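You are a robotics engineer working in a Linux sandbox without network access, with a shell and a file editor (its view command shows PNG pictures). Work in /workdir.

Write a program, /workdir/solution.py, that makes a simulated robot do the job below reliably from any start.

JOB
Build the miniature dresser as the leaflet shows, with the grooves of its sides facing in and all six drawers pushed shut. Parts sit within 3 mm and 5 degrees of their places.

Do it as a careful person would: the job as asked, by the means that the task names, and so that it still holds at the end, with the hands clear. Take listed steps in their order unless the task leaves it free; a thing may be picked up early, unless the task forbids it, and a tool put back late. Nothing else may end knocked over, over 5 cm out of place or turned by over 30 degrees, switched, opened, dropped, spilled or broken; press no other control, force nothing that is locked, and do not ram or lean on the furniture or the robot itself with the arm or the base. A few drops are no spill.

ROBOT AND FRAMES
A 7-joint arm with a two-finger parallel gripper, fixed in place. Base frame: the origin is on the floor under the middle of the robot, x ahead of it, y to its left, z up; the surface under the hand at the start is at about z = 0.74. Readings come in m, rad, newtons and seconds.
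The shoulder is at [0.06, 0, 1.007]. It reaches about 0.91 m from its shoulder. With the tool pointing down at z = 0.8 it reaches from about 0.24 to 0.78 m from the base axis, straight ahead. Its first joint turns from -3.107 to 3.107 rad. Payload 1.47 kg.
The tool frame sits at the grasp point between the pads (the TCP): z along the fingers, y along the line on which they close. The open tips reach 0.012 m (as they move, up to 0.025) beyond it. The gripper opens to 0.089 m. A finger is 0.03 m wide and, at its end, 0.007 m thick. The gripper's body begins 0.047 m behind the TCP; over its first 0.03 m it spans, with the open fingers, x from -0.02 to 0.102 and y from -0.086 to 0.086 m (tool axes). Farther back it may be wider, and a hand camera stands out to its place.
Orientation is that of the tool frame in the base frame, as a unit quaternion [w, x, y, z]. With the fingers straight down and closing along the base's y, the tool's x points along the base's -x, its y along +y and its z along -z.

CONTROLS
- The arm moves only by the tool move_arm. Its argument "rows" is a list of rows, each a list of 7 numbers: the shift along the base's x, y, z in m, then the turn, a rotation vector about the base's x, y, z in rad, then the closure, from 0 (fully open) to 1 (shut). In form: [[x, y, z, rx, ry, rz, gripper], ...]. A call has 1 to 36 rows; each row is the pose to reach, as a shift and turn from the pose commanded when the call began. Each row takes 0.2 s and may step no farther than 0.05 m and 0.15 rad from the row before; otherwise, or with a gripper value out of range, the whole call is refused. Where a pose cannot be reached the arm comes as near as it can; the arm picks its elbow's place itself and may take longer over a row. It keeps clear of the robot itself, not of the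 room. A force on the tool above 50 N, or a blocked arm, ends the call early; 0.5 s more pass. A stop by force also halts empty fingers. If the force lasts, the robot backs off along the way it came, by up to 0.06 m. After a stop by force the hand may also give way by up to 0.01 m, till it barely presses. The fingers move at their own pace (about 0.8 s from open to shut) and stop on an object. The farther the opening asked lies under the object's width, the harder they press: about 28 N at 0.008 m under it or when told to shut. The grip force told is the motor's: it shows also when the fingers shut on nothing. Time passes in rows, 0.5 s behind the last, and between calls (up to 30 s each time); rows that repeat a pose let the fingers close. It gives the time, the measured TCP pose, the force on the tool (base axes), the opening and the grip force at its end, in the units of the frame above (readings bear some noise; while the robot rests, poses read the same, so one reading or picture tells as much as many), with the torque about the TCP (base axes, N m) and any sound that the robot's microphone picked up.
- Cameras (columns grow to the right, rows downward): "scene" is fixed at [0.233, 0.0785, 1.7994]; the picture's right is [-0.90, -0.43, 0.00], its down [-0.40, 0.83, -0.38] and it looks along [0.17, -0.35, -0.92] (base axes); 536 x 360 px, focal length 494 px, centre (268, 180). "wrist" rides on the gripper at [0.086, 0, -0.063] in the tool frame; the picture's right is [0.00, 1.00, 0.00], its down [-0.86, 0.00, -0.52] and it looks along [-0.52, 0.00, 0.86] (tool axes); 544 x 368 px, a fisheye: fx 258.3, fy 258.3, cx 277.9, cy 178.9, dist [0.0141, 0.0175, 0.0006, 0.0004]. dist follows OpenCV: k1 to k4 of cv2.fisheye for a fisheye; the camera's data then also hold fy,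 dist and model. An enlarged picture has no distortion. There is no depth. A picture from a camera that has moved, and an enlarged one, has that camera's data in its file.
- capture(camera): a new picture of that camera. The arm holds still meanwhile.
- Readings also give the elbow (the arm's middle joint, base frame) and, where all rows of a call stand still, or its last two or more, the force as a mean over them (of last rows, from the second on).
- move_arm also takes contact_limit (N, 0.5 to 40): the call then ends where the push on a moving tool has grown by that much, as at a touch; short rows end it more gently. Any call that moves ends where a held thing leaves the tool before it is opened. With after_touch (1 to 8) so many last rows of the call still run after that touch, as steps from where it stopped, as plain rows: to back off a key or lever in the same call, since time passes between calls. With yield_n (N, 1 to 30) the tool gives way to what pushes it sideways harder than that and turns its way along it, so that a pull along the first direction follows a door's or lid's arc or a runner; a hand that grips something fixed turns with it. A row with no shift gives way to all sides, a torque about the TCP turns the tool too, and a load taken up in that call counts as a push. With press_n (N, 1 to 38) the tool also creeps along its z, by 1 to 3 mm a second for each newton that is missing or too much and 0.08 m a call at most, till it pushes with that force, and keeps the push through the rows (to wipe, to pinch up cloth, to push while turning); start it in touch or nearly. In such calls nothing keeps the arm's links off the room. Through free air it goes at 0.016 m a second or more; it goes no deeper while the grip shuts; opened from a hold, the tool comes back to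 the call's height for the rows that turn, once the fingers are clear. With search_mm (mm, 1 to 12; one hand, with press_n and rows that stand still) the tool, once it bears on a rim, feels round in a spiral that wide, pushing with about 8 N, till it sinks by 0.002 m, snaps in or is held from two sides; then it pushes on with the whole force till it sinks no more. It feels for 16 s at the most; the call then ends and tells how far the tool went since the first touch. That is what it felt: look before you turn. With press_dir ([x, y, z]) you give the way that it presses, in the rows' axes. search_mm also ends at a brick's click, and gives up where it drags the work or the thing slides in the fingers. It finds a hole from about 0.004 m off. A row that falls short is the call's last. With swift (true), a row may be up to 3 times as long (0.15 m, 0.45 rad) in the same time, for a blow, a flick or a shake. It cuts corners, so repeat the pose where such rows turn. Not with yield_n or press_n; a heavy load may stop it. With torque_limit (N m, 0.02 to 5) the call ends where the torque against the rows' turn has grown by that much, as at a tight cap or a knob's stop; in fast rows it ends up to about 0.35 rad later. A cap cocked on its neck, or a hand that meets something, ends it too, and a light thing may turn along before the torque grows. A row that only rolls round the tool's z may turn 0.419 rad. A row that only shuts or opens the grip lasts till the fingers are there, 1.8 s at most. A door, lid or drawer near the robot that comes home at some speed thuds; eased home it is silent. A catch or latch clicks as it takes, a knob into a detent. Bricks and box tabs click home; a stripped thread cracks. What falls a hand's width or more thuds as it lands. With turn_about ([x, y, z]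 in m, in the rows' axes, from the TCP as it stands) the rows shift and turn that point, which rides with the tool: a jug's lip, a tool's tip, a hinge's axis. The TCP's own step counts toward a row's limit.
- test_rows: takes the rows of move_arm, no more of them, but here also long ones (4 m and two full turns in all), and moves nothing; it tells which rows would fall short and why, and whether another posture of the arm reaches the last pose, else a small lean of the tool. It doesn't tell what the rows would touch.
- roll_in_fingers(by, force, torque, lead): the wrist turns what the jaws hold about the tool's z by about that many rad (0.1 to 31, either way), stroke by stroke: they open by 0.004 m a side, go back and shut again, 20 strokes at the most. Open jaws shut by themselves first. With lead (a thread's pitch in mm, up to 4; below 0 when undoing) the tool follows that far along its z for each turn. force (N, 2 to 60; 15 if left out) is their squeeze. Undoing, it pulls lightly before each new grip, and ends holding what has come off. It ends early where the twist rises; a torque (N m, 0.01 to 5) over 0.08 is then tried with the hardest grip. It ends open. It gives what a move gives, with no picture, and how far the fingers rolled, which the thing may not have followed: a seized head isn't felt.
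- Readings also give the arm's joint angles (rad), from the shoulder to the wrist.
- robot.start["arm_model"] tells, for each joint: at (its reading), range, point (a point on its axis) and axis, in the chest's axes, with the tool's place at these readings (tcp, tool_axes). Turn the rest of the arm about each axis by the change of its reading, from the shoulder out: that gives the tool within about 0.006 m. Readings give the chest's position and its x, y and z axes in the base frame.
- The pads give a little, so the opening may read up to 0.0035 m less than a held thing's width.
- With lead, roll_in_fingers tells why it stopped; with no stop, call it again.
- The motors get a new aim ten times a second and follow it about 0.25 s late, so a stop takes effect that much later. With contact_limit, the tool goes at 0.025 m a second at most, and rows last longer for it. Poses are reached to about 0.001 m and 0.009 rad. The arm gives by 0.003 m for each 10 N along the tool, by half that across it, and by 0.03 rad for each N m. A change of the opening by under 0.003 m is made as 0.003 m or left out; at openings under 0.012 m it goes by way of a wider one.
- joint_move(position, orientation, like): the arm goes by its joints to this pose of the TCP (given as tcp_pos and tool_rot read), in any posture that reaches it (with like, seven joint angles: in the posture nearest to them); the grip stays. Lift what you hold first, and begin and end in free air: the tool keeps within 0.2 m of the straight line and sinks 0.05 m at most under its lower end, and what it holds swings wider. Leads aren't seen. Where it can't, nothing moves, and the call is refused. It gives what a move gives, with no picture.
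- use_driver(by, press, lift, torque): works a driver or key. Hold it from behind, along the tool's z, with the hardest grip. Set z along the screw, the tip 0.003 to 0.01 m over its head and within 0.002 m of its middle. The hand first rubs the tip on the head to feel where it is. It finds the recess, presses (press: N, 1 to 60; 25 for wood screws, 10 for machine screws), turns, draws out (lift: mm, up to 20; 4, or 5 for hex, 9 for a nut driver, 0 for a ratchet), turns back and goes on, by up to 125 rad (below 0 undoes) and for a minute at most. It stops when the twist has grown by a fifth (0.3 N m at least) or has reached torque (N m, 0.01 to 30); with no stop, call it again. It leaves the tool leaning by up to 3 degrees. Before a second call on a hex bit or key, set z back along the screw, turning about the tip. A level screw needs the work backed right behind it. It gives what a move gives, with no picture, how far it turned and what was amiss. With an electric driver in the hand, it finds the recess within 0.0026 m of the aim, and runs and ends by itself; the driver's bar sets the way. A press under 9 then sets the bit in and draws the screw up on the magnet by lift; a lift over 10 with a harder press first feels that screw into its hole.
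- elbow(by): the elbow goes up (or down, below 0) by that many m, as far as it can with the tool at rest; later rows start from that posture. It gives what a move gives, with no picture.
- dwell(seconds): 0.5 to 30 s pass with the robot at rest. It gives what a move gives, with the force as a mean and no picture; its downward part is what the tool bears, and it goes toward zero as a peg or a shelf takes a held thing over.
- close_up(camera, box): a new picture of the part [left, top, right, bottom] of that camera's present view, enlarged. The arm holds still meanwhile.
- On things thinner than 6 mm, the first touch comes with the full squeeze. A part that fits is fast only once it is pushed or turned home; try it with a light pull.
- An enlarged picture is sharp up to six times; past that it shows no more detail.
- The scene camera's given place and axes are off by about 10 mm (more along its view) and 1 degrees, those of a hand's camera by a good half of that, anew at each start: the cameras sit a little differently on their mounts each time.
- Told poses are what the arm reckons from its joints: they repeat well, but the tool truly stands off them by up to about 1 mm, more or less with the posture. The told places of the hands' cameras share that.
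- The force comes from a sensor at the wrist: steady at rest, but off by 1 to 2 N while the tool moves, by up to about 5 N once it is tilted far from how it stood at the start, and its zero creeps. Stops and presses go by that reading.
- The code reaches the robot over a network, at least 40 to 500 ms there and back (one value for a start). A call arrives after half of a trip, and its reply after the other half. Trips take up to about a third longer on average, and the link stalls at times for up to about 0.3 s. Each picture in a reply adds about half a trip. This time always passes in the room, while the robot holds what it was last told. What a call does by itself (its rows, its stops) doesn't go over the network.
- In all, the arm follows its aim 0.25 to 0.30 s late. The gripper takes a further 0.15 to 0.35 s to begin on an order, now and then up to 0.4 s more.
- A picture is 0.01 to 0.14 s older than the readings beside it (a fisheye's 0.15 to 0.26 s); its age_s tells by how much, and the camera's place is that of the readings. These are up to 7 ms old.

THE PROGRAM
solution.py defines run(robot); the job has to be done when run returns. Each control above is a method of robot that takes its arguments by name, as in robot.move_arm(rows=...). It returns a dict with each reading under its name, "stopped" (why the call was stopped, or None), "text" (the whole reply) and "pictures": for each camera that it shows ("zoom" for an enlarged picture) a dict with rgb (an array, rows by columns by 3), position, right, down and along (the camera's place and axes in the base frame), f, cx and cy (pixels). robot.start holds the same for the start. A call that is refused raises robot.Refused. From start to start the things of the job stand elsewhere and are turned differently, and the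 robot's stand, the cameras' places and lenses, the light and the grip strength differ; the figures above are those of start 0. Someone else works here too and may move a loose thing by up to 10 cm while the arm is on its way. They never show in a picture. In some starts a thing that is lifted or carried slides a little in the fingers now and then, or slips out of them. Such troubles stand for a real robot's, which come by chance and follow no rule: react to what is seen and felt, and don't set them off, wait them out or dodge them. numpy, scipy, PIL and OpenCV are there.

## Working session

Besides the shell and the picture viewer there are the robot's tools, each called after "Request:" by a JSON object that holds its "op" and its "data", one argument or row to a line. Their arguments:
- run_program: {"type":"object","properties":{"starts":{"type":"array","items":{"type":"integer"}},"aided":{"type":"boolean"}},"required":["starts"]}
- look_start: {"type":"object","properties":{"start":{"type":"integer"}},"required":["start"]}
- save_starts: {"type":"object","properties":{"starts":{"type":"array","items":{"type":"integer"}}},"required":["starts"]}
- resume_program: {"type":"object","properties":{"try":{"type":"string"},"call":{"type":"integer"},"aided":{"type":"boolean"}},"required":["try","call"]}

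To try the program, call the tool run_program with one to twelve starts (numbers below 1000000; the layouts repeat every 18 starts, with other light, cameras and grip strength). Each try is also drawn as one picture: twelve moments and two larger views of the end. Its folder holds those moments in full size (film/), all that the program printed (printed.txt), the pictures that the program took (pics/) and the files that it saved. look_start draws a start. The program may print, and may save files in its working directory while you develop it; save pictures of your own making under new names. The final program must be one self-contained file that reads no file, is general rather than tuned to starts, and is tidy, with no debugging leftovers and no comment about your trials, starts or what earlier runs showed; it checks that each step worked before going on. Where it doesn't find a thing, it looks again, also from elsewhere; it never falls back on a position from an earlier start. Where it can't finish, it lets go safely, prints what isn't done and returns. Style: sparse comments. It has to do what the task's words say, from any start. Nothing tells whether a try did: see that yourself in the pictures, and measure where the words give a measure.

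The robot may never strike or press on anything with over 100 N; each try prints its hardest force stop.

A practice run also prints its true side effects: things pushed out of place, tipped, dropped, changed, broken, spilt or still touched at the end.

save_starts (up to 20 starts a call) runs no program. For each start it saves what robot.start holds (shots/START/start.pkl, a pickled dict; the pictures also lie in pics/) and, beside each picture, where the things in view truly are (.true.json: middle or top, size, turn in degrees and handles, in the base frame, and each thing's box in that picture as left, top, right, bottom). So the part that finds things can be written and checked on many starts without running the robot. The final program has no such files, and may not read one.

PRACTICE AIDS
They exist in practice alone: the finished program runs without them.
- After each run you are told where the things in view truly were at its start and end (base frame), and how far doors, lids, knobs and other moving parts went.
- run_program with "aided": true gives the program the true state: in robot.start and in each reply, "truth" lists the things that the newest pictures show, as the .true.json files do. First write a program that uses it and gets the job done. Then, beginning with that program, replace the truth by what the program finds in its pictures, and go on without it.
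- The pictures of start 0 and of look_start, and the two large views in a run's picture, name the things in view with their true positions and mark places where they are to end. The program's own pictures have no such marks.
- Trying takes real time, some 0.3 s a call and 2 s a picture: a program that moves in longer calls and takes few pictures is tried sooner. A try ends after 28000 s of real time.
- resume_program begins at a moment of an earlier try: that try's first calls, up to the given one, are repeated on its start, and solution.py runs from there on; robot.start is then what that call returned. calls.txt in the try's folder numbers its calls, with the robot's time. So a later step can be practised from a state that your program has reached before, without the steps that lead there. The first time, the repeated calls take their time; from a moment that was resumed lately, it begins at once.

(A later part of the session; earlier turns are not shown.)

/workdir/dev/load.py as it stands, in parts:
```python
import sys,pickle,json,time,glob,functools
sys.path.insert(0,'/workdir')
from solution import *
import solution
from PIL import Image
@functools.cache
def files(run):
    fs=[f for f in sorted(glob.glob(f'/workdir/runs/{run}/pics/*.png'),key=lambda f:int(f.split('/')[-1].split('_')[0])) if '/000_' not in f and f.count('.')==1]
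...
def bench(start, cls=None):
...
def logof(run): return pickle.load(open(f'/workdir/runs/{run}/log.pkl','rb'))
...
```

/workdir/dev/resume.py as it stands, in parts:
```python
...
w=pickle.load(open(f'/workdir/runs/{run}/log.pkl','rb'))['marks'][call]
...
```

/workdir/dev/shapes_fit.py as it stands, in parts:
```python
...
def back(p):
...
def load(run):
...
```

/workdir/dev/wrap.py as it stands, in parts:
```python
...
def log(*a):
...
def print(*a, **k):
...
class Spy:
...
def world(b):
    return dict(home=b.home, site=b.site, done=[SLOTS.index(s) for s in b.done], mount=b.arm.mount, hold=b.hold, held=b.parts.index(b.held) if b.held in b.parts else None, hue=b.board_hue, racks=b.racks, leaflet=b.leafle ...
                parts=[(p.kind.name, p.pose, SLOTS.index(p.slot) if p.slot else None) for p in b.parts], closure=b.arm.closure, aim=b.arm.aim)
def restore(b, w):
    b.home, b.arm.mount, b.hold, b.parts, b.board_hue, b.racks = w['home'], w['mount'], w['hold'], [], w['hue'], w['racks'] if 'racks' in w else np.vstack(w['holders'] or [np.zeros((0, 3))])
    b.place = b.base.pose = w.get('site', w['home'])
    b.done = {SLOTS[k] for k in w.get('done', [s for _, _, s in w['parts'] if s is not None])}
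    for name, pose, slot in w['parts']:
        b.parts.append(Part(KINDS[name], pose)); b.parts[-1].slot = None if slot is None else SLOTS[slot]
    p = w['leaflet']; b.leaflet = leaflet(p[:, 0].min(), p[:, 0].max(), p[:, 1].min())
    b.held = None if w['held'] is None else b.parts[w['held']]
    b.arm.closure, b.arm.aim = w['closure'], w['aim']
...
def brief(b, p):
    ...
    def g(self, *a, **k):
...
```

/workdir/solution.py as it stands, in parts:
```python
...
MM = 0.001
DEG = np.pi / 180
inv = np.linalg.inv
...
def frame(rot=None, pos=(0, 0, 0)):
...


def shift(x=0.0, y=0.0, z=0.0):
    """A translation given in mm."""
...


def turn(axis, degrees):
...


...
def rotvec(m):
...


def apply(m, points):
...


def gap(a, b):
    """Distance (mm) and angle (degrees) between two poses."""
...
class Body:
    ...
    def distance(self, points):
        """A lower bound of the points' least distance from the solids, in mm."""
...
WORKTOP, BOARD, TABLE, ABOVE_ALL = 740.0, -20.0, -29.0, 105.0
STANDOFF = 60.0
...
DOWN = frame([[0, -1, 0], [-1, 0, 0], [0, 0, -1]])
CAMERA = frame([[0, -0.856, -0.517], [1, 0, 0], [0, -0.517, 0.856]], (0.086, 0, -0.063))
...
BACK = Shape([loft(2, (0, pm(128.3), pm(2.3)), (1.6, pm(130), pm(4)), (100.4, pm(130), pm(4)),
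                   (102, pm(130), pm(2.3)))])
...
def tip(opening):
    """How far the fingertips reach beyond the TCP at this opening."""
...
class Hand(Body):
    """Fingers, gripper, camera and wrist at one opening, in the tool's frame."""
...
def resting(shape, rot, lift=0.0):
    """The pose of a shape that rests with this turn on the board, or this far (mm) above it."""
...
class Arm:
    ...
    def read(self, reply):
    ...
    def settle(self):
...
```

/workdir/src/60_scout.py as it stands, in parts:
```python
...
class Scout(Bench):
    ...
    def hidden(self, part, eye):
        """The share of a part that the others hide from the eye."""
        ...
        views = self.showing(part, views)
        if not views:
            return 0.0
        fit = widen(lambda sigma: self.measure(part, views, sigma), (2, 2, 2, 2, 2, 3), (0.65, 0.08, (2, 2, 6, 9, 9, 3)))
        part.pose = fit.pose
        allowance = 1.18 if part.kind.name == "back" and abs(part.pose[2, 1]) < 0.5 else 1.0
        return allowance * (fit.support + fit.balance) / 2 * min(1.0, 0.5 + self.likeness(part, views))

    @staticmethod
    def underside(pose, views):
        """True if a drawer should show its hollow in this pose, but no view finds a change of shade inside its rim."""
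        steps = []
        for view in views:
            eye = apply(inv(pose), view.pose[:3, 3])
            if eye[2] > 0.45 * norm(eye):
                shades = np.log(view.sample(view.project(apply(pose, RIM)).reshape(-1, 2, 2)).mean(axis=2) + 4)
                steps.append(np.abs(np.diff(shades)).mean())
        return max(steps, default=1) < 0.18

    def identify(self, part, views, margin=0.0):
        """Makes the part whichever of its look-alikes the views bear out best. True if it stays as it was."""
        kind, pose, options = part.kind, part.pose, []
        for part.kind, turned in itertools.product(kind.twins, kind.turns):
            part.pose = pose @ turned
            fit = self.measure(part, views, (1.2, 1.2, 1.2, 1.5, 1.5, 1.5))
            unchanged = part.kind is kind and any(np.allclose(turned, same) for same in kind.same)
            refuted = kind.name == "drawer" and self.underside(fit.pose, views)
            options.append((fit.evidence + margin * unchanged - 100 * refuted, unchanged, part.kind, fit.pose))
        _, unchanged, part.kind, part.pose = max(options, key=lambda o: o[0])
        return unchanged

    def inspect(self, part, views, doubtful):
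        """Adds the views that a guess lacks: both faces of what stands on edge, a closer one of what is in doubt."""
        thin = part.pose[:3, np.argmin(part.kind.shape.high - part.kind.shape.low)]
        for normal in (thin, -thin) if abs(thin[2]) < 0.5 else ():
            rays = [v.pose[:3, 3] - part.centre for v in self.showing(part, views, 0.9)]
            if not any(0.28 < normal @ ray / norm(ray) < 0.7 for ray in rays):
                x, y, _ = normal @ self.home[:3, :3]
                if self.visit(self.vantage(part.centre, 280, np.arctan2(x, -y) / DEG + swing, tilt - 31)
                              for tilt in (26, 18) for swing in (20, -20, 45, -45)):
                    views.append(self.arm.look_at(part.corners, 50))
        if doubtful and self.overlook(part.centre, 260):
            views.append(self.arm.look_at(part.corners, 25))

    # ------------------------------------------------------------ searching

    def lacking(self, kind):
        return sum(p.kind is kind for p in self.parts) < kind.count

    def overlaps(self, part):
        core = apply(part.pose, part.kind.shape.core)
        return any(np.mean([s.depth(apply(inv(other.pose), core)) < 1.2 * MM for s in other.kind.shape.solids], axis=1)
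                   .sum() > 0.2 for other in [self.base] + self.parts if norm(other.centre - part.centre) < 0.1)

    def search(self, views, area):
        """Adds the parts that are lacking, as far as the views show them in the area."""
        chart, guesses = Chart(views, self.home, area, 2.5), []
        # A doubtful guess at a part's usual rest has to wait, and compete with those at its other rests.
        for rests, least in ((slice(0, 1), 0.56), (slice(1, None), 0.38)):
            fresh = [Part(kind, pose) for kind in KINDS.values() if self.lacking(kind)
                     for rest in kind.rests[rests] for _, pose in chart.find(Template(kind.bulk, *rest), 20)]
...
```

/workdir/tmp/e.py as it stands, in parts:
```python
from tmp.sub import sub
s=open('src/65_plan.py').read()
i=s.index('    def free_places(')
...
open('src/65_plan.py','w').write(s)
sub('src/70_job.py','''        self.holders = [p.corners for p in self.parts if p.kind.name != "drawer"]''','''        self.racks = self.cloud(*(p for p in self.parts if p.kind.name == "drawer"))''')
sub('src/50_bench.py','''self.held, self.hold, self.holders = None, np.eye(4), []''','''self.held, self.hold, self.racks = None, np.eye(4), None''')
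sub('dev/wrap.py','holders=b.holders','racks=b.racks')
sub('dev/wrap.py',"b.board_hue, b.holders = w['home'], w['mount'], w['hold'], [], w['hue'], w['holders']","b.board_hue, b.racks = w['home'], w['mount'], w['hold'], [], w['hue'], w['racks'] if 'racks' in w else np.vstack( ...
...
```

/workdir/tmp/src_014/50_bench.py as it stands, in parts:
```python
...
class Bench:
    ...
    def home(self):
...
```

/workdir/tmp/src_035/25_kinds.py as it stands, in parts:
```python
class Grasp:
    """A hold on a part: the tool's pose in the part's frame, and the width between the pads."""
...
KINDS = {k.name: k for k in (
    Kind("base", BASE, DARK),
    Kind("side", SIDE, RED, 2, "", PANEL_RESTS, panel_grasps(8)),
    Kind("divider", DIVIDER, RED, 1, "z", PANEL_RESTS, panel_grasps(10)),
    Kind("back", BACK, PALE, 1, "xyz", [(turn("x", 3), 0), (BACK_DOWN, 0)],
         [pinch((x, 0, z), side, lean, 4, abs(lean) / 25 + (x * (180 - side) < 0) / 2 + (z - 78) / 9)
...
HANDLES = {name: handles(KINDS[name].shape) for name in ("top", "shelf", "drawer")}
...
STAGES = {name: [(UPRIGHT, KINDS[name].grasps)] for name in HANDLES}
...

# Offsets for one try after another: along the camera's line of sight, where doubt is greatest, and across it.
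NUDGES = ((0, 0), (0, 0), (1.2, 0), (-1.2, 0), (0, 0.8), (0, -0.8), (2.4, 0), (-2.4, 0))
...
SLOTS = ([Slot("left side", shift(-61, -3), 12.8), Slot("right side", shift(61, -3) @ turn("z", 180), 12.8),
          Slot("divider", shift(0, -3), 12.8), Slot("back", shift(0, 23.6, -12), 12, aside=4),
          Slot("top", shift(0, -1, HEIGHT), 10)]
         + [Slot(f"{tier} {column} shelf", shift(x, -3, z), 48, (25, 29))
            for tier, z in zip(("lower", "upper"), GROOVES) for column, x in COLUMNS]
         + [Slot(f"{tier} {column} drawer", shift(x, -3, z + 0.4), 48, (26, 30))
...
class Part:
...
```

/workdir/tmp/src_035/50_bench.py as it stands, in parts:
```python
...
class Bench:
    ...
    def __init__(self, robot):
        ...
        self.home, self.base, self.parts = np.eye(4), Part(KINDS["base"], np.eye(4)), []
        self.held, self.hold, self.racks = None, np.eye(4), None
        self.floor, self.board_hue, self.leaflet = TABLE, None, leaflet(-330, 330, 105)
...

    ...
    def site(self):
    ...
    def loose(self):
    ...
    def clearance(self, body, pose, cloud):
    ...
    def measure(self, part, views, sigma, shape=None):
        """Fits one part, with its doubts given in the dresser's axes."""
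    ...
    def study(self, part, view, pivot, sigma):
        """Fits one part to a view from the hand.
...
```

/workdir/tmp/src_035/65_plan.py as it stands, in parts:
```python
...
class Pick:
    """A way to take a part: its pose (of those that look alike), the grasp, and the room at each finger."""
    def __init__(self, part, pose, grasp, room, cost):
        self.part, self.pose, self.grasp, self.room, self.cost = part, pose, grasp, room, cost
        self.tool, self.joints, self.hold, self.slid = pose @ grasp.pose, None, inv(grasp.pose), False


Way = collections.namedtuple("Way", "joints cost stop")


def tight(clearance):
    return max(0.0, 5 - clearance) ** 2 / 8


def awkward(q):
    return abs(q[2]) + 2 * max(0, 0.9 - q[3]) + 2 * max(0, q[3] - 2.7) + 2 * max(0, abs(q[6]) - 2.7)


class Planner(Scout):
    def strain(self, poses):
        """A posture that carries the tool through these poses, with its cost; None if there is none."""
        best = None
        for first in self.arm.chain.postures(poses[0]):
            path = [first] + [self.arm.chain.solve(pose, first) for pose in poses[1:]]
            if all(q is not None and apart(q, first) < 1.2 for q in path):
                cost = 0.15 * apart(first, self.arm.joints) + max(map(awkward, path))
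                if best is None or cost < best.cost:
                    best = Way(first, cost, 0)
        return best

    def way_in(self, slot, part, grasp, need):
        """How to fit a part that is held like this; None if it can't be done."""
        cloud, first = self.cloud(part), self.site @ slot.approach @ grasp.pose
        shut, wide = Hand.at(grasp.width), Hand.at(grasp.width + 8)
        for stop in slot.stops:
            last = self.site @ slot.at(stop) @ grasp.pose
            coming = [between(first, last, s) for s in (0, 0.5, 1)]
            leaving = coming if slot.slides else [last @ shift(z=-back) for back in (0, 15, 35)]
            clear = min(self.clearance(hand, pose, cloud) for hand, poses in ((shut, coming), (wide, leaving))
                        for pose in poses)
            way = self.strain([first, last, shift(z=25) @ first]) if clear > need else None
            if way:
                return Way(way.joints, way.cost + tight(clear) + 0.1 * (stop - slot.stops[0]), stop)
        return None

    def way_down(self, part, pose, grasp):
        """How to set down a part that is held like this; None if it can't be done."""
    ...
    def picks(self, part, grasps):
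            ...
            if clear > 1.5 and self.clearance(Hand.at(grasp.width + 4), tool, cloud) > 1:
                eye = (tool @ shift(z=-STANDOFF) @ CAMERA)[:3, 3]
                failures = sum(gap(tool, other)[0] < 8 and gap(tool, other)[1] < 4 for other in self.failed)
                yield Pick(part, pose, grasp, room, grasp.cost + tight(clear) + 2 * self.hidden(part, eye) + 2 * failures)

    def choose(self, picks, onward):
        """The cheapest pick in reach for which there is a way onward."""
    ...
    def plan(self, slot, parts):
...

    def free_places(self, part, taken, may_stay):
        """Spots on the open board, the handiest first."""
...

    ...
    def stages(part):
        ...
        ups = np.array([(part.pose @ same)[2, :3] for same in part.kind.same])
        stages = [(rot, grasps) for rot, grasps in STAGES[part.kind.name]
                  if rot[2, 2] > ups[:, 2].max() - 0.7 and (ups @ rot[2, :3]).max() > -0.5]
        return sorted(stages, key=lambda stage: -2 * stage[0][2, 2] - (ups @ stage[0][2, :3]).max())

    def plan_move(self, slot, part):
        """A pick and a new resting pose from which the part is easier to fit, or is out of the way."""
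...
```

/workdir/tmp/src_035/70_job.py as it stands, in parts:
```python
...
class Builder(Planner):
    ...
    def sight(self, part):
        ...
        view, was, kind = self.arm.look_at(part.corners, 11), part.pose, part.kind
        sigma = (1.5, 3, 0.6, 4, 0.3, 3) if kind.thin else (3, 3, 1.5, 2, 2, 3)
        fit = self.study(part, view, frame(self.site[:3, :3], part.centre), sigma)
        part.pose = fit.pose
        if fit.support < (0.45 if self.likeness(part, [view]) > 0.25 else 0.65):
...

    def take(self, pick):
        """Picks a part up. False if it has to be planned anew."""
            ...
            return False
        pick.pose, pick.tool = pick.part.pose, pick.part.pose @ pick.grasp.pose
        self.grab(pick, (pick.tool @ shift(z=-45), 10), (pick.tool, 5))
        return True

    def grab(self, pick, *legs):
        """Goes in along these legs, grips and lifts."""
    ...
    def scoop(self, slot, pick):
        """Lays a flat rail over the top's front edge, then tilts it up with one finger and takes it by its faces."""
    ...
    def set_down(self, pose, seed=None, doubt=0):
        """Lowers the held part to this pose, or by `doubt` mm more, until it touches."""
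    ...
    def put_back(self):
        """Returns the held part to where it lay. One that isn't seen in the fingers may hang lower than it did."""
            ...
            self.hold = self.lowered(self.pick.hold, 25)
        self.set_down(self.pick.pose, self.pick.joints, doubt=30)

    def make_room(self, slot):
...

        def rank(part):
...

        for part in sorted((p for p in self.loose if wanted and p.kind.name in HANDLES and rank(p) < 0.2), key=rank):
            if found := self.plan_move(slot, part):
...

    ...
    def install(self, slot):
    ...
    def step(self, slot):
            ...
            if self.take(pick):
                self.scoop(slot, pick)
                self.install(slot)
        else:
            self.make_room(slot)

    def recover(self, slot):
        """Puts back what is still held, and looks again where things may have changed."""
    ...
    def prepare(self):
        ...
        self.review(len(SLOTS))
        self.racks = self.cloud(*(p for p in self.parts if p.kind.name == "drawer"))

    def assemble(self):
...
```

```bash
cd /workdir && python3 - <<'E'
from tmp.sub import sub
sub('src/25_kinds.py', '''# Offsets for one try''', '''# Where a finger may go under a fallen back: a frame on its rim, with z inward, and the way across (mm).
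RIMS = ([(shift(x, 0, 102) @ turn("y", 180), 102) for x in range(-48, 49, 16)]
        + [(shift(65, 0, z) @ turn("y", -90), 130) for z in range(15, 88, 12)])

# Offsets for one try''')
sub('src/65_plan.py', '''        self.tool, self.joints, self.hold, self.slid = pose @ grasp.pose, None, inv(grasp.pose), False

''', '''        self.tool, self.joints, self.hold, self.slid = pose @ grasp.pose, None, inv(grasp.pose), False

    def legs(self, pose):
        """The tool's way in, for the part at this pose."""
        self.pose, self.tool = pose, pose @ self.grasp.pose
        return [(self.tool @ shift(z=-45), 10), (self.tool, 5)]

    def rest(self):
        """Where the part is put back, with a posture for it."""
        return self.pose, self.joints


class Hook(Pick):
    """A pick of a fallen back: the lower finger goes under its rim at a slope, and raises it about its far edge."""

    def __init__(self, part, pose, rim, hand, slope, board):
        (self.rim, self.across), self.hand, self.slope, self.board = rim, hand, slope, board
        self.bite, self.stand = 5 - 11 * abs(hand[0, 2]), None
        super().__init__(part, pose, Grasp(self.rim @ shift(z=self.bite + 15) @ hand @ shift(z=-tip(4)), 4), 13, 0)
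        self.tool = self.phase(pose, 0, 2.5)[1]

    def phase(self, pose, share, below=0.0):
        """The back's and the tool's poses at this share of the way up."""
        hinge, opening = self.rim @ shift(0, -2, self.across), 4 + 2 * self.room
        start, drop = np.arcsin(-(pose @ hinge)[2, 2]) / DEG, apply(pose, BACK.corners)[:, 2].min() - self.board
        angle = share * max(0.0, 65 - start)
        pose = frame(pos=(0, 0, -share * max(0.0, drop))) @ pose @ hinge @ turn("x", angle)
        return pose @ inv(hinge), (pose @ shift(z=-self.across) @ turn("x", max(7.0, self.slope - start - angle))
                                   @ shift(0, opening / 2 - below, self.bite + 15 * share) @ self.hand
                                   @ shift(z=-tip(opening)))

    def legs(self, pose):
        self.tool = self.phase(pose, 0, 2.5)[1]
        way = [self.phase(pose, share)[1] for share in np.linspace(0, 1, 9)]
        self.pose = way[-1] @ inv(self.grasp.pose)
        return [(self.tool @ shift(z=-25), 8), (self.tool, 2)] + [(tool, 3) for tool in way]

    def rest(self):
        return self.stand

''')
sub('src/65_plan.py', '''                eye = (tool @ shift(z=-STANDOFF) @ CAMERA)[:3, 3]
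                failures = sum(gap(tool, other)[0] < 8 and gap(tool, other)[1] < 4 for other in self.failed)
                yield Pick(part, pose, grasp, room, grasp.cost + tight(clear) + 2 * self.hidden(part, eye) + 2 * failures)
''', '''                pick = Pick(part, pose, grasp, room, grasp.cost + tight(clear))
                pick.cost += self.risk(pick)
                yield pick

    def risk(self, pick):
        """What speaks against a pick: a hidden part, a rack where the fingers go, and failures of its like."""
        eye = (pick.tool @ shift(z=-STANDOFF) @ CAMERA)[:3, 3]
        racked = Hand.at(pick.grasp.width + 2 * pick.room).distance(apply(inv(pick.tool), self.racks)) < 0.5
        failures = sum(np.all(np.less(gap(pick.tool, other), (8, 4))) for other in self.failed)
        return 2 * (self.hidden(pick.part, eye) + racked + failures)
''')
sub('src/65_plan.py', '''    def free_places(self''', '''    def hooks(self, back):
        """The ways to raise the back with a clear hand, the roomiest first."""
        cloud, board, found = self.cloud(back), self.home[2, 3] + BOARD * MM, []
        poses = [pose for same in back.kind.same if (pose := back.pose @ same)[2, 1] > 0]
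        for pose, rim, skew, side, slope in itertools.product(poses, RIMS, (0, 25, -25, 45, -45), (0, 180), (38, 48, 60)):
            hook = Hook(back, pose, rim, turn("y", skew) @ turn("z", side), slope, board)
            hand = Hand.at(4 + 2 * hook.room)
            if (clear := self.clearance(hand, hook.tool, cloud)) > 0.3:
                way = [hook.phase(pose, share) for share in (0.3, 0.65, 1)] + [(pose, hook.tool @ shift(z=-STANDOFF))]
                if all(self.clearance(hand, tool, cloud) > 4 and BACK.distance(apply(inv(at), cloud)) > -1.5
                       for at, tool in way):
                    off = abs(apply(inv(rim[0]), BACK.middle)[0]) / (60 * MM)
                    hook.cost = tight(clear) / 2 + off + abs(skew) / 60 + abs(slope - 48) / 25 + self.risk(hook)
                    found.append(hook)
        return found

    def way_to_rack(self, hook):
        """How to raise the back with this hook and stand it in its rack; None if it can't be done."""
        if not self.strain([hook.tool, *(hook.phase(hook.pose, share)[1] for share in (0.5, 1))]):
            return None
        for along, same in itertools.product((0, 20, -20), hook.part.kind.same):
            pose = self.stand @ shift(x=along) @ same
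            tool = pose @ hook.grasp.pose
            if tool[2, 2] < -0.6 and Hand.at(12).distance(apply(inv(tool), self.racks)) > 3:
                if way := self.way_down(hook.part, pose, hook.grasp):
                    hook.stand = pose, way.joints
                    return way
        return None

    def plan_hook(self, backs):
        return self.choose([hook for back in backs for hook in self.hooks(back)], self.way_to_rack)

    def free_places(self''')
sub('src/65_plan.py', '''        stages = [(rot, grasps) for rot, grasps in STAGES[part.kind.name]
''', '''        stages = [(rot, grasps) for rot, grasps in STAGES.get(part.kind.name, ())
''')
s=open('src/65_plan.py').read()
i=s.index('    def plan_move(')
s=s[:i]+'''    @staticmethod
    def from_above(part):
        """Upright grasps across a part, however it lies."""
        shape, found = part.kind.bulk, []
        for k, along, side in itertools.product(range(3), (0, -0.22, 0.22), (90, 270)):
            axis = part.pose[:3, k] * (shape.high - shape.low)[k]
            tool = frame(pos=part.centre + along * axis) @ turn("z", np.arctan2(axis[1], axis[0]) / DEG + side) @ DOWN
            x, y, z = apply(inv(tool) @ part.pose, shape.skin).T / MM
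            y, z = y[np.abs(x) < 15], z[np.abs(x) < 15]
            depth = min(z.max(), z.min() + 30)
            low, high = y[z <= depth].min(), y[z <= depth].max()
            if abs(part.pose[2, k]) < 0.7 and high - low < 70:
                tool = tool @ shift(0, (low + high) / 2, depth - tip(high - low))
                found.append(Grasp(inv(part.pose) @ tool, high - low, 3 * abs(along)))
        return found

    def plan_stage(self, part, grasps, stages):
        """A pick and a resting pose on the open board, by one of these grasps and stages."""
        was, picks = part.pose, list(self.picks(part, grasps))
        taken = cKDTree(np.vstack([self.cloud(part), self.racks])[:, :2])
        spots = self.free_places(part, taken, any(then for _, then in stages)) if picks else ()
        for (rot, then), spot in itertools.product(stages, spots):
            goals, aslant = [], np.abs(rot[2, :3]).max() < 0.92
            for yaw in range(0, 360, 30):
                part.pose = self.home @ shift(*spot) @ turn("z", yaw) @ resting(part.kind.bulk, rot)
                if taken.query(apply(part.pose, part.kind.bulk.skin)[:, :2])[0].min() < (38 if aslant else 14) * MM:
                    continue
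                if not then:
                    goals.append((gap(was, part.pose)[1], part.pose))
                elif later := self.choose(self.picks(part, then), lambda pick: Way(None, 0, 0)):
                    goals.append((later.cost, part.pose))
            part.pose = was
            for _, goal in sorted(goals, key=lambda g: g[0]):
                if pick := self.choose(map(copy.copy, picks), lambda p: self.way_down(part, goal, p.grasp)):
                    return pick, goal
        return None

    def plan_move(self, slot, part):
        """Plans a move after which the part is easier to fit, or is out of the way, or at least can settle."""
        stages = [(rot, then if part.kind is slot.kind else None) for rot, then in self.stages(part)]
        return (self.plan_stage(part, HANDLES.get(part.kind.name, ()), stages)
                or self.plan_stage(part, self.from_above(part), [(frame((inv(self.home) @ part.pose)[:3, :3]), None)]))


'''
open('src/65_plan.py','w').write(s)
sub('src/70_job.py', '''        pick.pose, pick.tool = pick.part.pose, pick.part.pose @ pick.grasp.pose
        self.grab(pick, (pick.tool @ shift(z=-45), 10), (pick.tool, 5))
''', '''        self.grab(pick, *pick.legs(pick.part.pose))
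''')
sub('src/70_job.py', '''        sigma = (1.5, 3, 0.6, 4, 0.3, 3) if kind.thin else (3, 3, 1.5, 2, 2, 3)
        fit = self.study(part, view, frame(self.site[:3, :3], part.centre), sigma)
''', '''        if kind.thin and abs(was[2, 2]) > 0.8:
            fit = self.study(part, view, frame(was[:3, :3], part.centre), (1.5, 3, 0.6, 4, 0.3, 3))
        else:
            fit = self.measure(part, [view], (3, 3, 1.5, 2, 2, 3))
''')
sub('src/70_job.py', '''        self.set_down(self.pick.pose, self.pick.joints, doubt=30)''', '''        self.set_down(*self.pick.rest(), doubt=30)''')
sub('src/70_job.py', '''if wanted and p.kind.name in HANDLES and rank(p) < 0.2)''', '''if wanted and p.kind.name != "back" and rank(p) < 0.2)''')
sub('src/70_job.py', '''                self.scoop(slot, pick)
                self.install(slot)
''', '''                self.scoop(slot, pick)
                self.install(slot)
        elif pick := slot.name == "back" and self.stand is not None and self.plan_hook(wanted):
            if self.take(pick):
                self.put_back()
''')
sub('src/70_job.py', '''        self.racks = self.cloud(*(p for p in self.parts if p.kind.name == "drawer"))
''', '''        self.note_racks()
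''')
sub('src/50_bench.py', '''self.held, self.hold, self.racks = None, np.eye(4), None''', '''self.held, self.hold, self.racks, self.stand = None, np.eye(4), np.zeros((0, 3)), None''')
s=open('src/60_scout.py').read()
s=s.rstrip('\n')+'''

    def note_racks(self):
        """Racks stay behind where the parts were found: blocks beside those that stand, strips under the others."""
        board = self.home[2, 3] + BOARD * MM
        for part in self.parts:
            shape, points = part.kind.shape, apply(part.pose, part.kind.shape.skin)
            thin = part.pose[:3, np.argmin(shape.high - shape.low)]
            if part.kind.name == "back":
                self.stand = part.pose
            if part.kind.name in ("top", "shelf"):
                self.racks = np.vstack([self.racks, points * [1, 1, 0] + [0, 0, board]])
            elif part.kind.name != "drawer":
                feet = points[points[:, 2] < board + 12 * MM]
                self.racks = np.vstack([self.racks, *(feet + d * MM * thin for d in (-7, 0, 7))])


'''
open('src/60_scout.py','w').write(s)
sub('dev/wrap.py', "racks=b.racks, leaflet", "racks=b.racks, stand=b.stand, leaflet")
sub('dev/wrap.py', "    b.held = None if w['held']", '''    b.stand = w.get('stand')
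    if 'stand' not in w and w.get('first'):
        now, b.parts, b.racks = b.parts, [Part(KINDS[n], p) for n, p, _ in w['first']], np.zeros((0, 3)); b.note_racks(); b.parts = now
    b.held = None if w['held']''')
open('dev/resume.py','w').write('''import sys,pickle
run,call=sys.argv[1],int(sys.argv[2])
M=pickle.load(open(f'/workdir/runs/{run}/log.pkl','rb'))['marks']; w=M[call]; w['first']=M[min(M)]['parts']
open('/workdir/solution.py','a').write(f'\\nRESUME = {pickle.dumps(w)!r}\\n')
''')
open('dev/load.py','a').write('''
def at_mark(run,call=None):
    M=logof(run)['marks']; w=M[call or max(M)]; w['first']=M[min(M)]['parts']; b=bench(int(run.split('start')[1])); restore(b,w); return b
''')
E
./mk.sh dev/wrap.py; cat > tmp/t.py <<'E'
from dev.load import *
for run,call in [(f'036_start{s}',None) for s in (90,91,92,95,96,98,103,105)]+[('035_start99',211)]:
    b=at_mark(run,call); backs=[p for p in b.loose if p.kind.name=='back']; t=time.time()
    std=b.plan(SLOTS[3],backs); H=b.hooks(backs[0]); t1=time.time()-t; h=b.choose(H,b.way_to_rack)
    print(run,brief(b,backs[0]),'std',std and round(std.cost,1),'hooks',len(H),f'{t1:.1f} {time.time()-t:.1f}s', h and (round(h.cost,1),h.across,np.round(apply(inv(b.home),(h.pose@h.rim)[:3,3])/MM),np.round(rotvec(h.hand)/DEG),h.slope,round(b.clearance(Hand.at(30),h.tool,b.cloud(h.part)),1),b.risk(h)))
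b=at_mark('035_start105',946); r=b.loose[0]; t=time.time(); f=b.plan_move(SLOTS[15],r); print(f and (f[0].cost,f[0].grasp.width,f[0].room,(inv(b.home)@f[1])[:3,3]/MM),time.time()-t)
E
python3 -m tmp.t
```

```text
2152 solution.py
 036_start90 back[-59.  84. -19.][90.  0.  0.] std None hooks 0 1.8 1.8s None
 036_start91 back[-133.    9.   -7.][-93. -52.  40.] std None hooks 111 2.3 3.1s (np.float64(1.8), 102, array([-99., -31.,   5.]), array([  0., -25.,   0.]), 48, np.float64(6.1), np.float64(0.047619047619047616))
 036_start92 back[-128.   83.   -7.][  -0.  141. -112.] std None hooks 0 1.4 1.4s None
 036_start95 back[-178.   53.  -12.][71. 80. 71.] std None hooks 113 1.9 2.2s (np.float64(2.6), 102, array([-224.,   16.,   -6.]), array([ 0., 25.,  0.]), 48, np.float64(0.9), np.float64(0.0))
 036_start96 back[-174.  -37.   -6.][88. 20. 20.] std None hooks 160 2.9 3.2s (np.float64(1.2), 102, array([-152.,  -83.,   -6.]), array([0., 0., 0.]), 48, np.float64(1.7), np.float64(0.0))
 036_start98 back[-171.  -86.   -3.][84. -7. -8.] std None hooks 0 2.2 2.2s None
 036_start103 back[-78.  82.  -6.][   1. -110. -141.] std None hooks 0 1.9 1.9s None
 036_start105 back[-98.  33.  31.][ -9.   6. -68.] std 2.7 hooks 124 3.8 4.2s (np.float64(1.4), 102, array([-95.,  51.,  81.]), array([-39.,  -0., 176.]), 48, np.float64(13.1), np.float64(0.047619047619047616))
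 035_start99 back[-265.  -26.   -9.][-101.    0.   -0.] std None hooks 214 2.7 3.9s (np.float64(1.1), 102, array([-265.,  -76.,    1.]), array([ 0., 25.,  0.]), 48, np.float64(4.9), np.float64(0.0))
 (np.float64(2.454020510368886), np.float64(26.23653235859364), 9, array([  -0. , -175.8,  -15. ])) 0.13674640655517578
```

```bash
cd /workdir && wc -l src/*.py && cat mk.sh && ls dev && cat dev/wrap.py
```

```text
   180 src/10_geom.py
    79 src/20_parts.py
   155 src/25_kinds.py
   186 src/30_vision.py
   104 src/35_search.py
   170 src/40_arm.py
   228 src/50_bench.py
   229 src/60_scout.py
   255 src/65_plan.py
   435 src/70_job.py
  2021 total
#!/bin/bash
cd /workdir; cat src/*.py "$@" > solution.py; python3 -c "import solution" && wc -l solution.py
drops.py
exp1.py
exp2.py
exp3.py
exp4.py
explib.py
load.py
plan_test.py
resume.py
shapes_fit.py
show.sh
wrap.py
x_back.py
x_corner.py
x_edge.py
x_slide.py
x_top.py


# ---- development only
import time, pickle, os, traceback, builtins
np.set_printoptions(precision=2, suppress=True, linewidth=250)
RESUME = None; LOG = []; SPY = [None]; COUNT = [0]; FITS = {}; MARKS = {}; SAVE = [True]
def log(*a):
    if SPY[0] is None: return
    with open('log.txt', 'a') as f: builtins.print(*a, file=f)
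def print(*a, **k):
    builtins.print(f'@{SPY[0].n}' if SPY[0] else '', *a, **k); log('!!', *a)
class Spy:
    def __init__(self, robot):
        self.r, self.start, self.Refused, self.n, self.truth = robot, robot.start, robot.Refused, 0, robot.start.get('truth')
        self.pics, self.clock = 0, 0
    def __getattr__(self, name):
        f = getattr(self.r, name)
        def call(**k):
            r = f(**k); self.n += 1; self.clock = r.get('clock', self.clock)
            if r.get('truth') is not None and r.get('pictures'): self.truth = r['truth']
            if r.get('pictures'):
                self.pics += 1
                for p in r['pictures'].values(): p['index'] = self.pics
            if 'tcp_pos' in r and (name != 'dwell' or r['stopped']):
                log(f"  [{self.n}] {name} rows={len(k.get('rows', []))} lim={k.get('contact_limit')} t={r['clock']:.1f} p={np.array(r['tcp_pos'])*1000} F={np.array(r['wrist_force'])} w={r['gripper_width']*1000:.1f} q={np.array(r['joint angles'])} {('STOP ' + r['stopped']) if r['stopped'] else ''}")
            if 'tcp_pos' in r:
                extra = [l for l in r['text'].splitlines() if l.split(':')[0] not in r]
                if extra: log('       TEXT', extra)
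            return r
        return call
def overlay(fit, tag):
    ims = {}
    for (view, shape, seen, covers), t in zip(fit.sights, getattr(fit, 'traces', [])):
        im = ims.setdefault(id(view), np.ascontiguousarray(view.rgb[..., ::-1]))
        for p in view.pixels(apply(seen(fit.d), t.points)):
            cv2.circle(im, tuple(np.int32(p * 16)), 14, (0, 255, 0), -1, cv2.LINE_AA, 4)
    for k, im in enumerate(ims.values()):
        cv2.putText(im, f'{tag} {fit.support:.2f}', (4, 530), 0, 0.6, (0, 255, 255), 2)
        cv2.imwrite(f'fit_{COUNT[0]:03d}_{k}.jpg', im, [1, 80])
_fit = Bench.fit
def fit_logged(self, parts, views, pivot, sigma, shape=None):
    f = _fit(self, parts, views, pivot, sigma, shape)
    if not SAVE[0] or SPY[0] is None: return f
    COUNT[0] += 1
    tag = parts[0].kind.name + ('+' if len(parts) > 1 else '') + (' held' if parts[0] is self.held else '')
    log(f"  fit {COUNT[0]} @{SPY[0].n} {tag}: d={f.d[:3]/MM}{f.d[3:6]/DEG} sup={f.support:.2f} bal={f.balance:.2f} ev={f.evidence:.0f} n={f.count}")
    overlay(f, tag)
    FITS[COUNT[0]] = dict(world=world(self), parts=[([self.base] + self.parts).index(p) if p in [self.base] + self.parts else (p.kind.name, p.pose) for p in parts],
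                          views=[(v.index, v.tool, v.opening, v.pose) for v in views], pivot=pivot, sigma=sigma, shape=next((n for n in ('bulk', 'front') if shape is getattr(parts[0].kind, n)), None), d=f.d)
    return f
Bench.fit = fit_logged
def world(b):
    return dict(home=b.home, site=b.site, done=[SLOTS.index(s) for s in b.done], mount=b.arm.mount, hold=b.hold, held=b.parts.index(b.held) if b.held in b.parts else None, hue=b.board_hue, racks=b.racks, stand=b.stand, leaflet=b.leaflet.points / MM,
                parts=[(p.kind.name, p.pose, SLOTS.index(p.slot) if p.slot else None) for p in b.parts], closure=b.arm.closure, aim=b.arm.aim)
def restore(b, w):
    b.home, b.arm.mount, b.hold, b.parts, b.board_hue, b.racks = w['home'], w['mount'], w['hold'], [], w['hue'], w['racks'] if 'racks' in w else np.vstack(w['holders'] or [np.zeros((0, 3))])
    b.place = b.base.pose = w.get('site', w['home'])
    b.done = {SLOTS[k] for k in w.get('done', [s for _, _, s in w['parts'] if s is not None])}
    for name, pose, slot in w['parts']:
        b.parts.append(Part(KINDS[name], pose)); b.parts[-1].slot = None if slot is None else SLOTS[slot]
    p = w['leaflet']; b.leaflet = leaflet(p[:, 0].min(), p[:, 0].max(), p[:, 1].min())
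    b.stand = w.get('stand')
    if 'stand' not in w and w.get('first'):
        now, b.parts, b.racks = b.parts, [Part(KINDS[n], p) for n, p, _ in w['first']], np.zeros((0, 3)); b.note_racks(); b.parts = now
    b.held = None if w['held'] is None else b.parts[w['held']]
    b.arm.closure, b.arm.aim = w['closure'], w['aim']
_vi = View.__init__
def view_init(self, picture, *a, **k):
    _vi(self, picture, *a, **k); self.index = picture.get('index', 0)
View.__init__ = view_init
def brief(b, p):
    m = inv(b.home) @ p.pose; return f'{p.kind.name}{np.round(apply(m, p.kind.shape.middle) / MM)}{np.round(rotvec(m) / DEG)}'
def traced(cls, name, before=None, after=None, quiet=False):
    f = getattr(cls, name)
    def g(self, *a, **k):
        if SPY[0] is None: return f(self, *a, **k)
        if before: before(self, *a, **k)
        old = SAVE[0]; SAVE[0] = old and not quiet
        try: r = f(self, *a, **k)
        finally: SAVE[0] = old
        if after: after(self, r, *a, **k)
        return r
    setattr(cls, name, g)
def dump(): pickle.dump(dict(fits=FITS, marks=MARKS, reviews=REVIEWS), open('log.pkl', 'wb'))
REVIEWS = []
def mark(b, slot):
    MARKS[SPY[0].n] = world(b); log(f'== {slot.name} mark {SPY[0].n} t={SPY[0].clock:.0f}')
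traced(Builder, 'step', before=mark)
traced(Builder, 'take', before=lambda b, p: log('  take', brief(b, p.part), f'cost {p.cost:.2f} room {p.room} g', np.round(p.grasp.pose[:3, 3] / MM), np.round(p.grasp.pose[:3, 2], 2), p.joints))
traced(Builder, 'make_room', before=lambda b, s: log('!! make room', s.name))
traced(Builder, 'set_down', before=lambda b, p, *a, **k: log('  set down', (inv(b.home) @ p)[:3, 3] / MM))
traced(Builder, 'push_in', after=lambda b, r, s, stop: log(f'  pushed in: out {r:.2f} stop {stop}'))
traced(Builder, 'examine', after=lambda b, r, p: log(f'  EXAMINED {p.slot.name} out {r[0]:.1f} {r[1]} site', (inv(b.home) @ b.site)[:2, 3] / MM, f'{rotvec(inv(b.home) @ b.site)[2] / DEG:.1f}'))
traced(Builder, 'slid', quiet=True, after=lambda b, r, v, h: log(f'  slid? sup {r.support:.2f} ev {r.evidence:.0f}', (apply(inv(v.tool) @ r.pose, b.held.kind.shape.middle) - apply(h, b.held.kind.shape.middle)) / MM))
traced(Builder, 'gauge', after=lambda b, r, s, **k: log(f'  gauge {r} {b.standing(s).min():.1f} {b.standing(s).max():.1f}'))
traced(Builder, 'back_out', before=lambda b, s, c: log('!! back out', s.name, c))
traced(Bench, 'route', after=lambda b, r, *a: log(f'  route slack {r[0]:.2f} z {(r[1][0][2, 3] - b.home[2, 3]) / MM if r[1] else 0:.0f}'))
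traced(Scout, 'judge', quiet=True, after=lambda b, r, p, v: r > 0.38 and log(f'    judge {brief(b, p)} {r:.2f} views {len(b.showing(p, v))} like {b.likeness(p, v):.2f}'))
traced(Scout, 'identify', quiet=True, after=lambda b, r, p, v, *a: log(f'    identify {brief(b, p)} same={r}'))
traced(Scout, 'search', before=lambda b, v, a: REVIEWS.append(dict(world=world(b), area=a)),
       after=lambda b, r, v, a: (REVIEWS[-1].update(views=[(x.index, x.tool, x.opening, x.pose) for x in v], after=world(b)), log('  FOUND', len(b.parts), *(brief(b, p) for p in b.loose))))
traced(Scout, 'get_bearings', after=lambda b, r, v: log('  bearings', b.board_hue, b.leaflet.points.min(axis=0) / MM, b.leaflet.points.max(axis=0) / MM))
traced(Bench, 'calibrate', after=lambda b, f: log('  calib', b.arm.mount[:3, 3] / MM, rotvec(b.arm.mount) / DEG, b.home[:3, 3] / MM, rotvec(b.home) / DEG))
traced(Arm, 'repose', before=lambda a, j: np.abs(j - a.joints).max() > 0.3 and log('   planned', j))
traced(Arm, 'move', after=lambda a, r, *l, **k: r and (gap(a.aim, a.pose)[0] > 1.3 or gap(a.aim, a.pose)[1] > 0.7) and log('   OFF', (a.pose - a.aim)[:3, 3] / MM, gap(a.aim, a.pose)[1]))
def true_pose(t):
    name = t['name'].split()[-1]; P = frame(pos=t['centre']) @ turn('z', t['yaw'])
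    if name == 'back': P = P @ turn('x', 3)
    return Part(KINDS[name], P @ frame(pos=-KINDS[name].bulk.middle))
def from_truth(b, truth):
    for t in truth:
        p = true_pose(t)
        if all(norm(p.centre - q.centre) > 0.02 for q in b.parts): b.parts.append(p)
def base_from_truth(truth):
    for name, off in (('dresser top', (175, 155)), ('gallery rail', (335, 137)), ('dresser divider', (215, 52))):
        for t in truth:
            if t['name'] == name: return frame(pos=(*t['centre'][:2], 0.769)) @ turn('z', t['yaw']) @ shift(*off)
_run = run
def run(robot):
    spy = SPY[0] = Spy(robot)
    if RESUME:
        spy.start = {**spy.start, **spy.dwell(seconds=0.5)}; spy.start['pictures'] = spy.capture(camera='wrist')['pictures']
        Builder.prepare = lambda b: restore(b, pickle.loads(RESUME))
    if 'main' in globals(): Builder.assemble = main
    try: _run(spy)
    except Exception: print(traceback.format_exc()[-700:])
    print('t', spy.clock); dump()
_withdraw = Builder.withdraw
def withdraw(b):
    print('drift', (inv(b.home) @ b.site)[:2, 3] / MM, f'{rotvec(inv(b.home) @ b.site)[2] / DEG:.1f}'); _withdraw(b)
Builder.withdraw = withdraw
```

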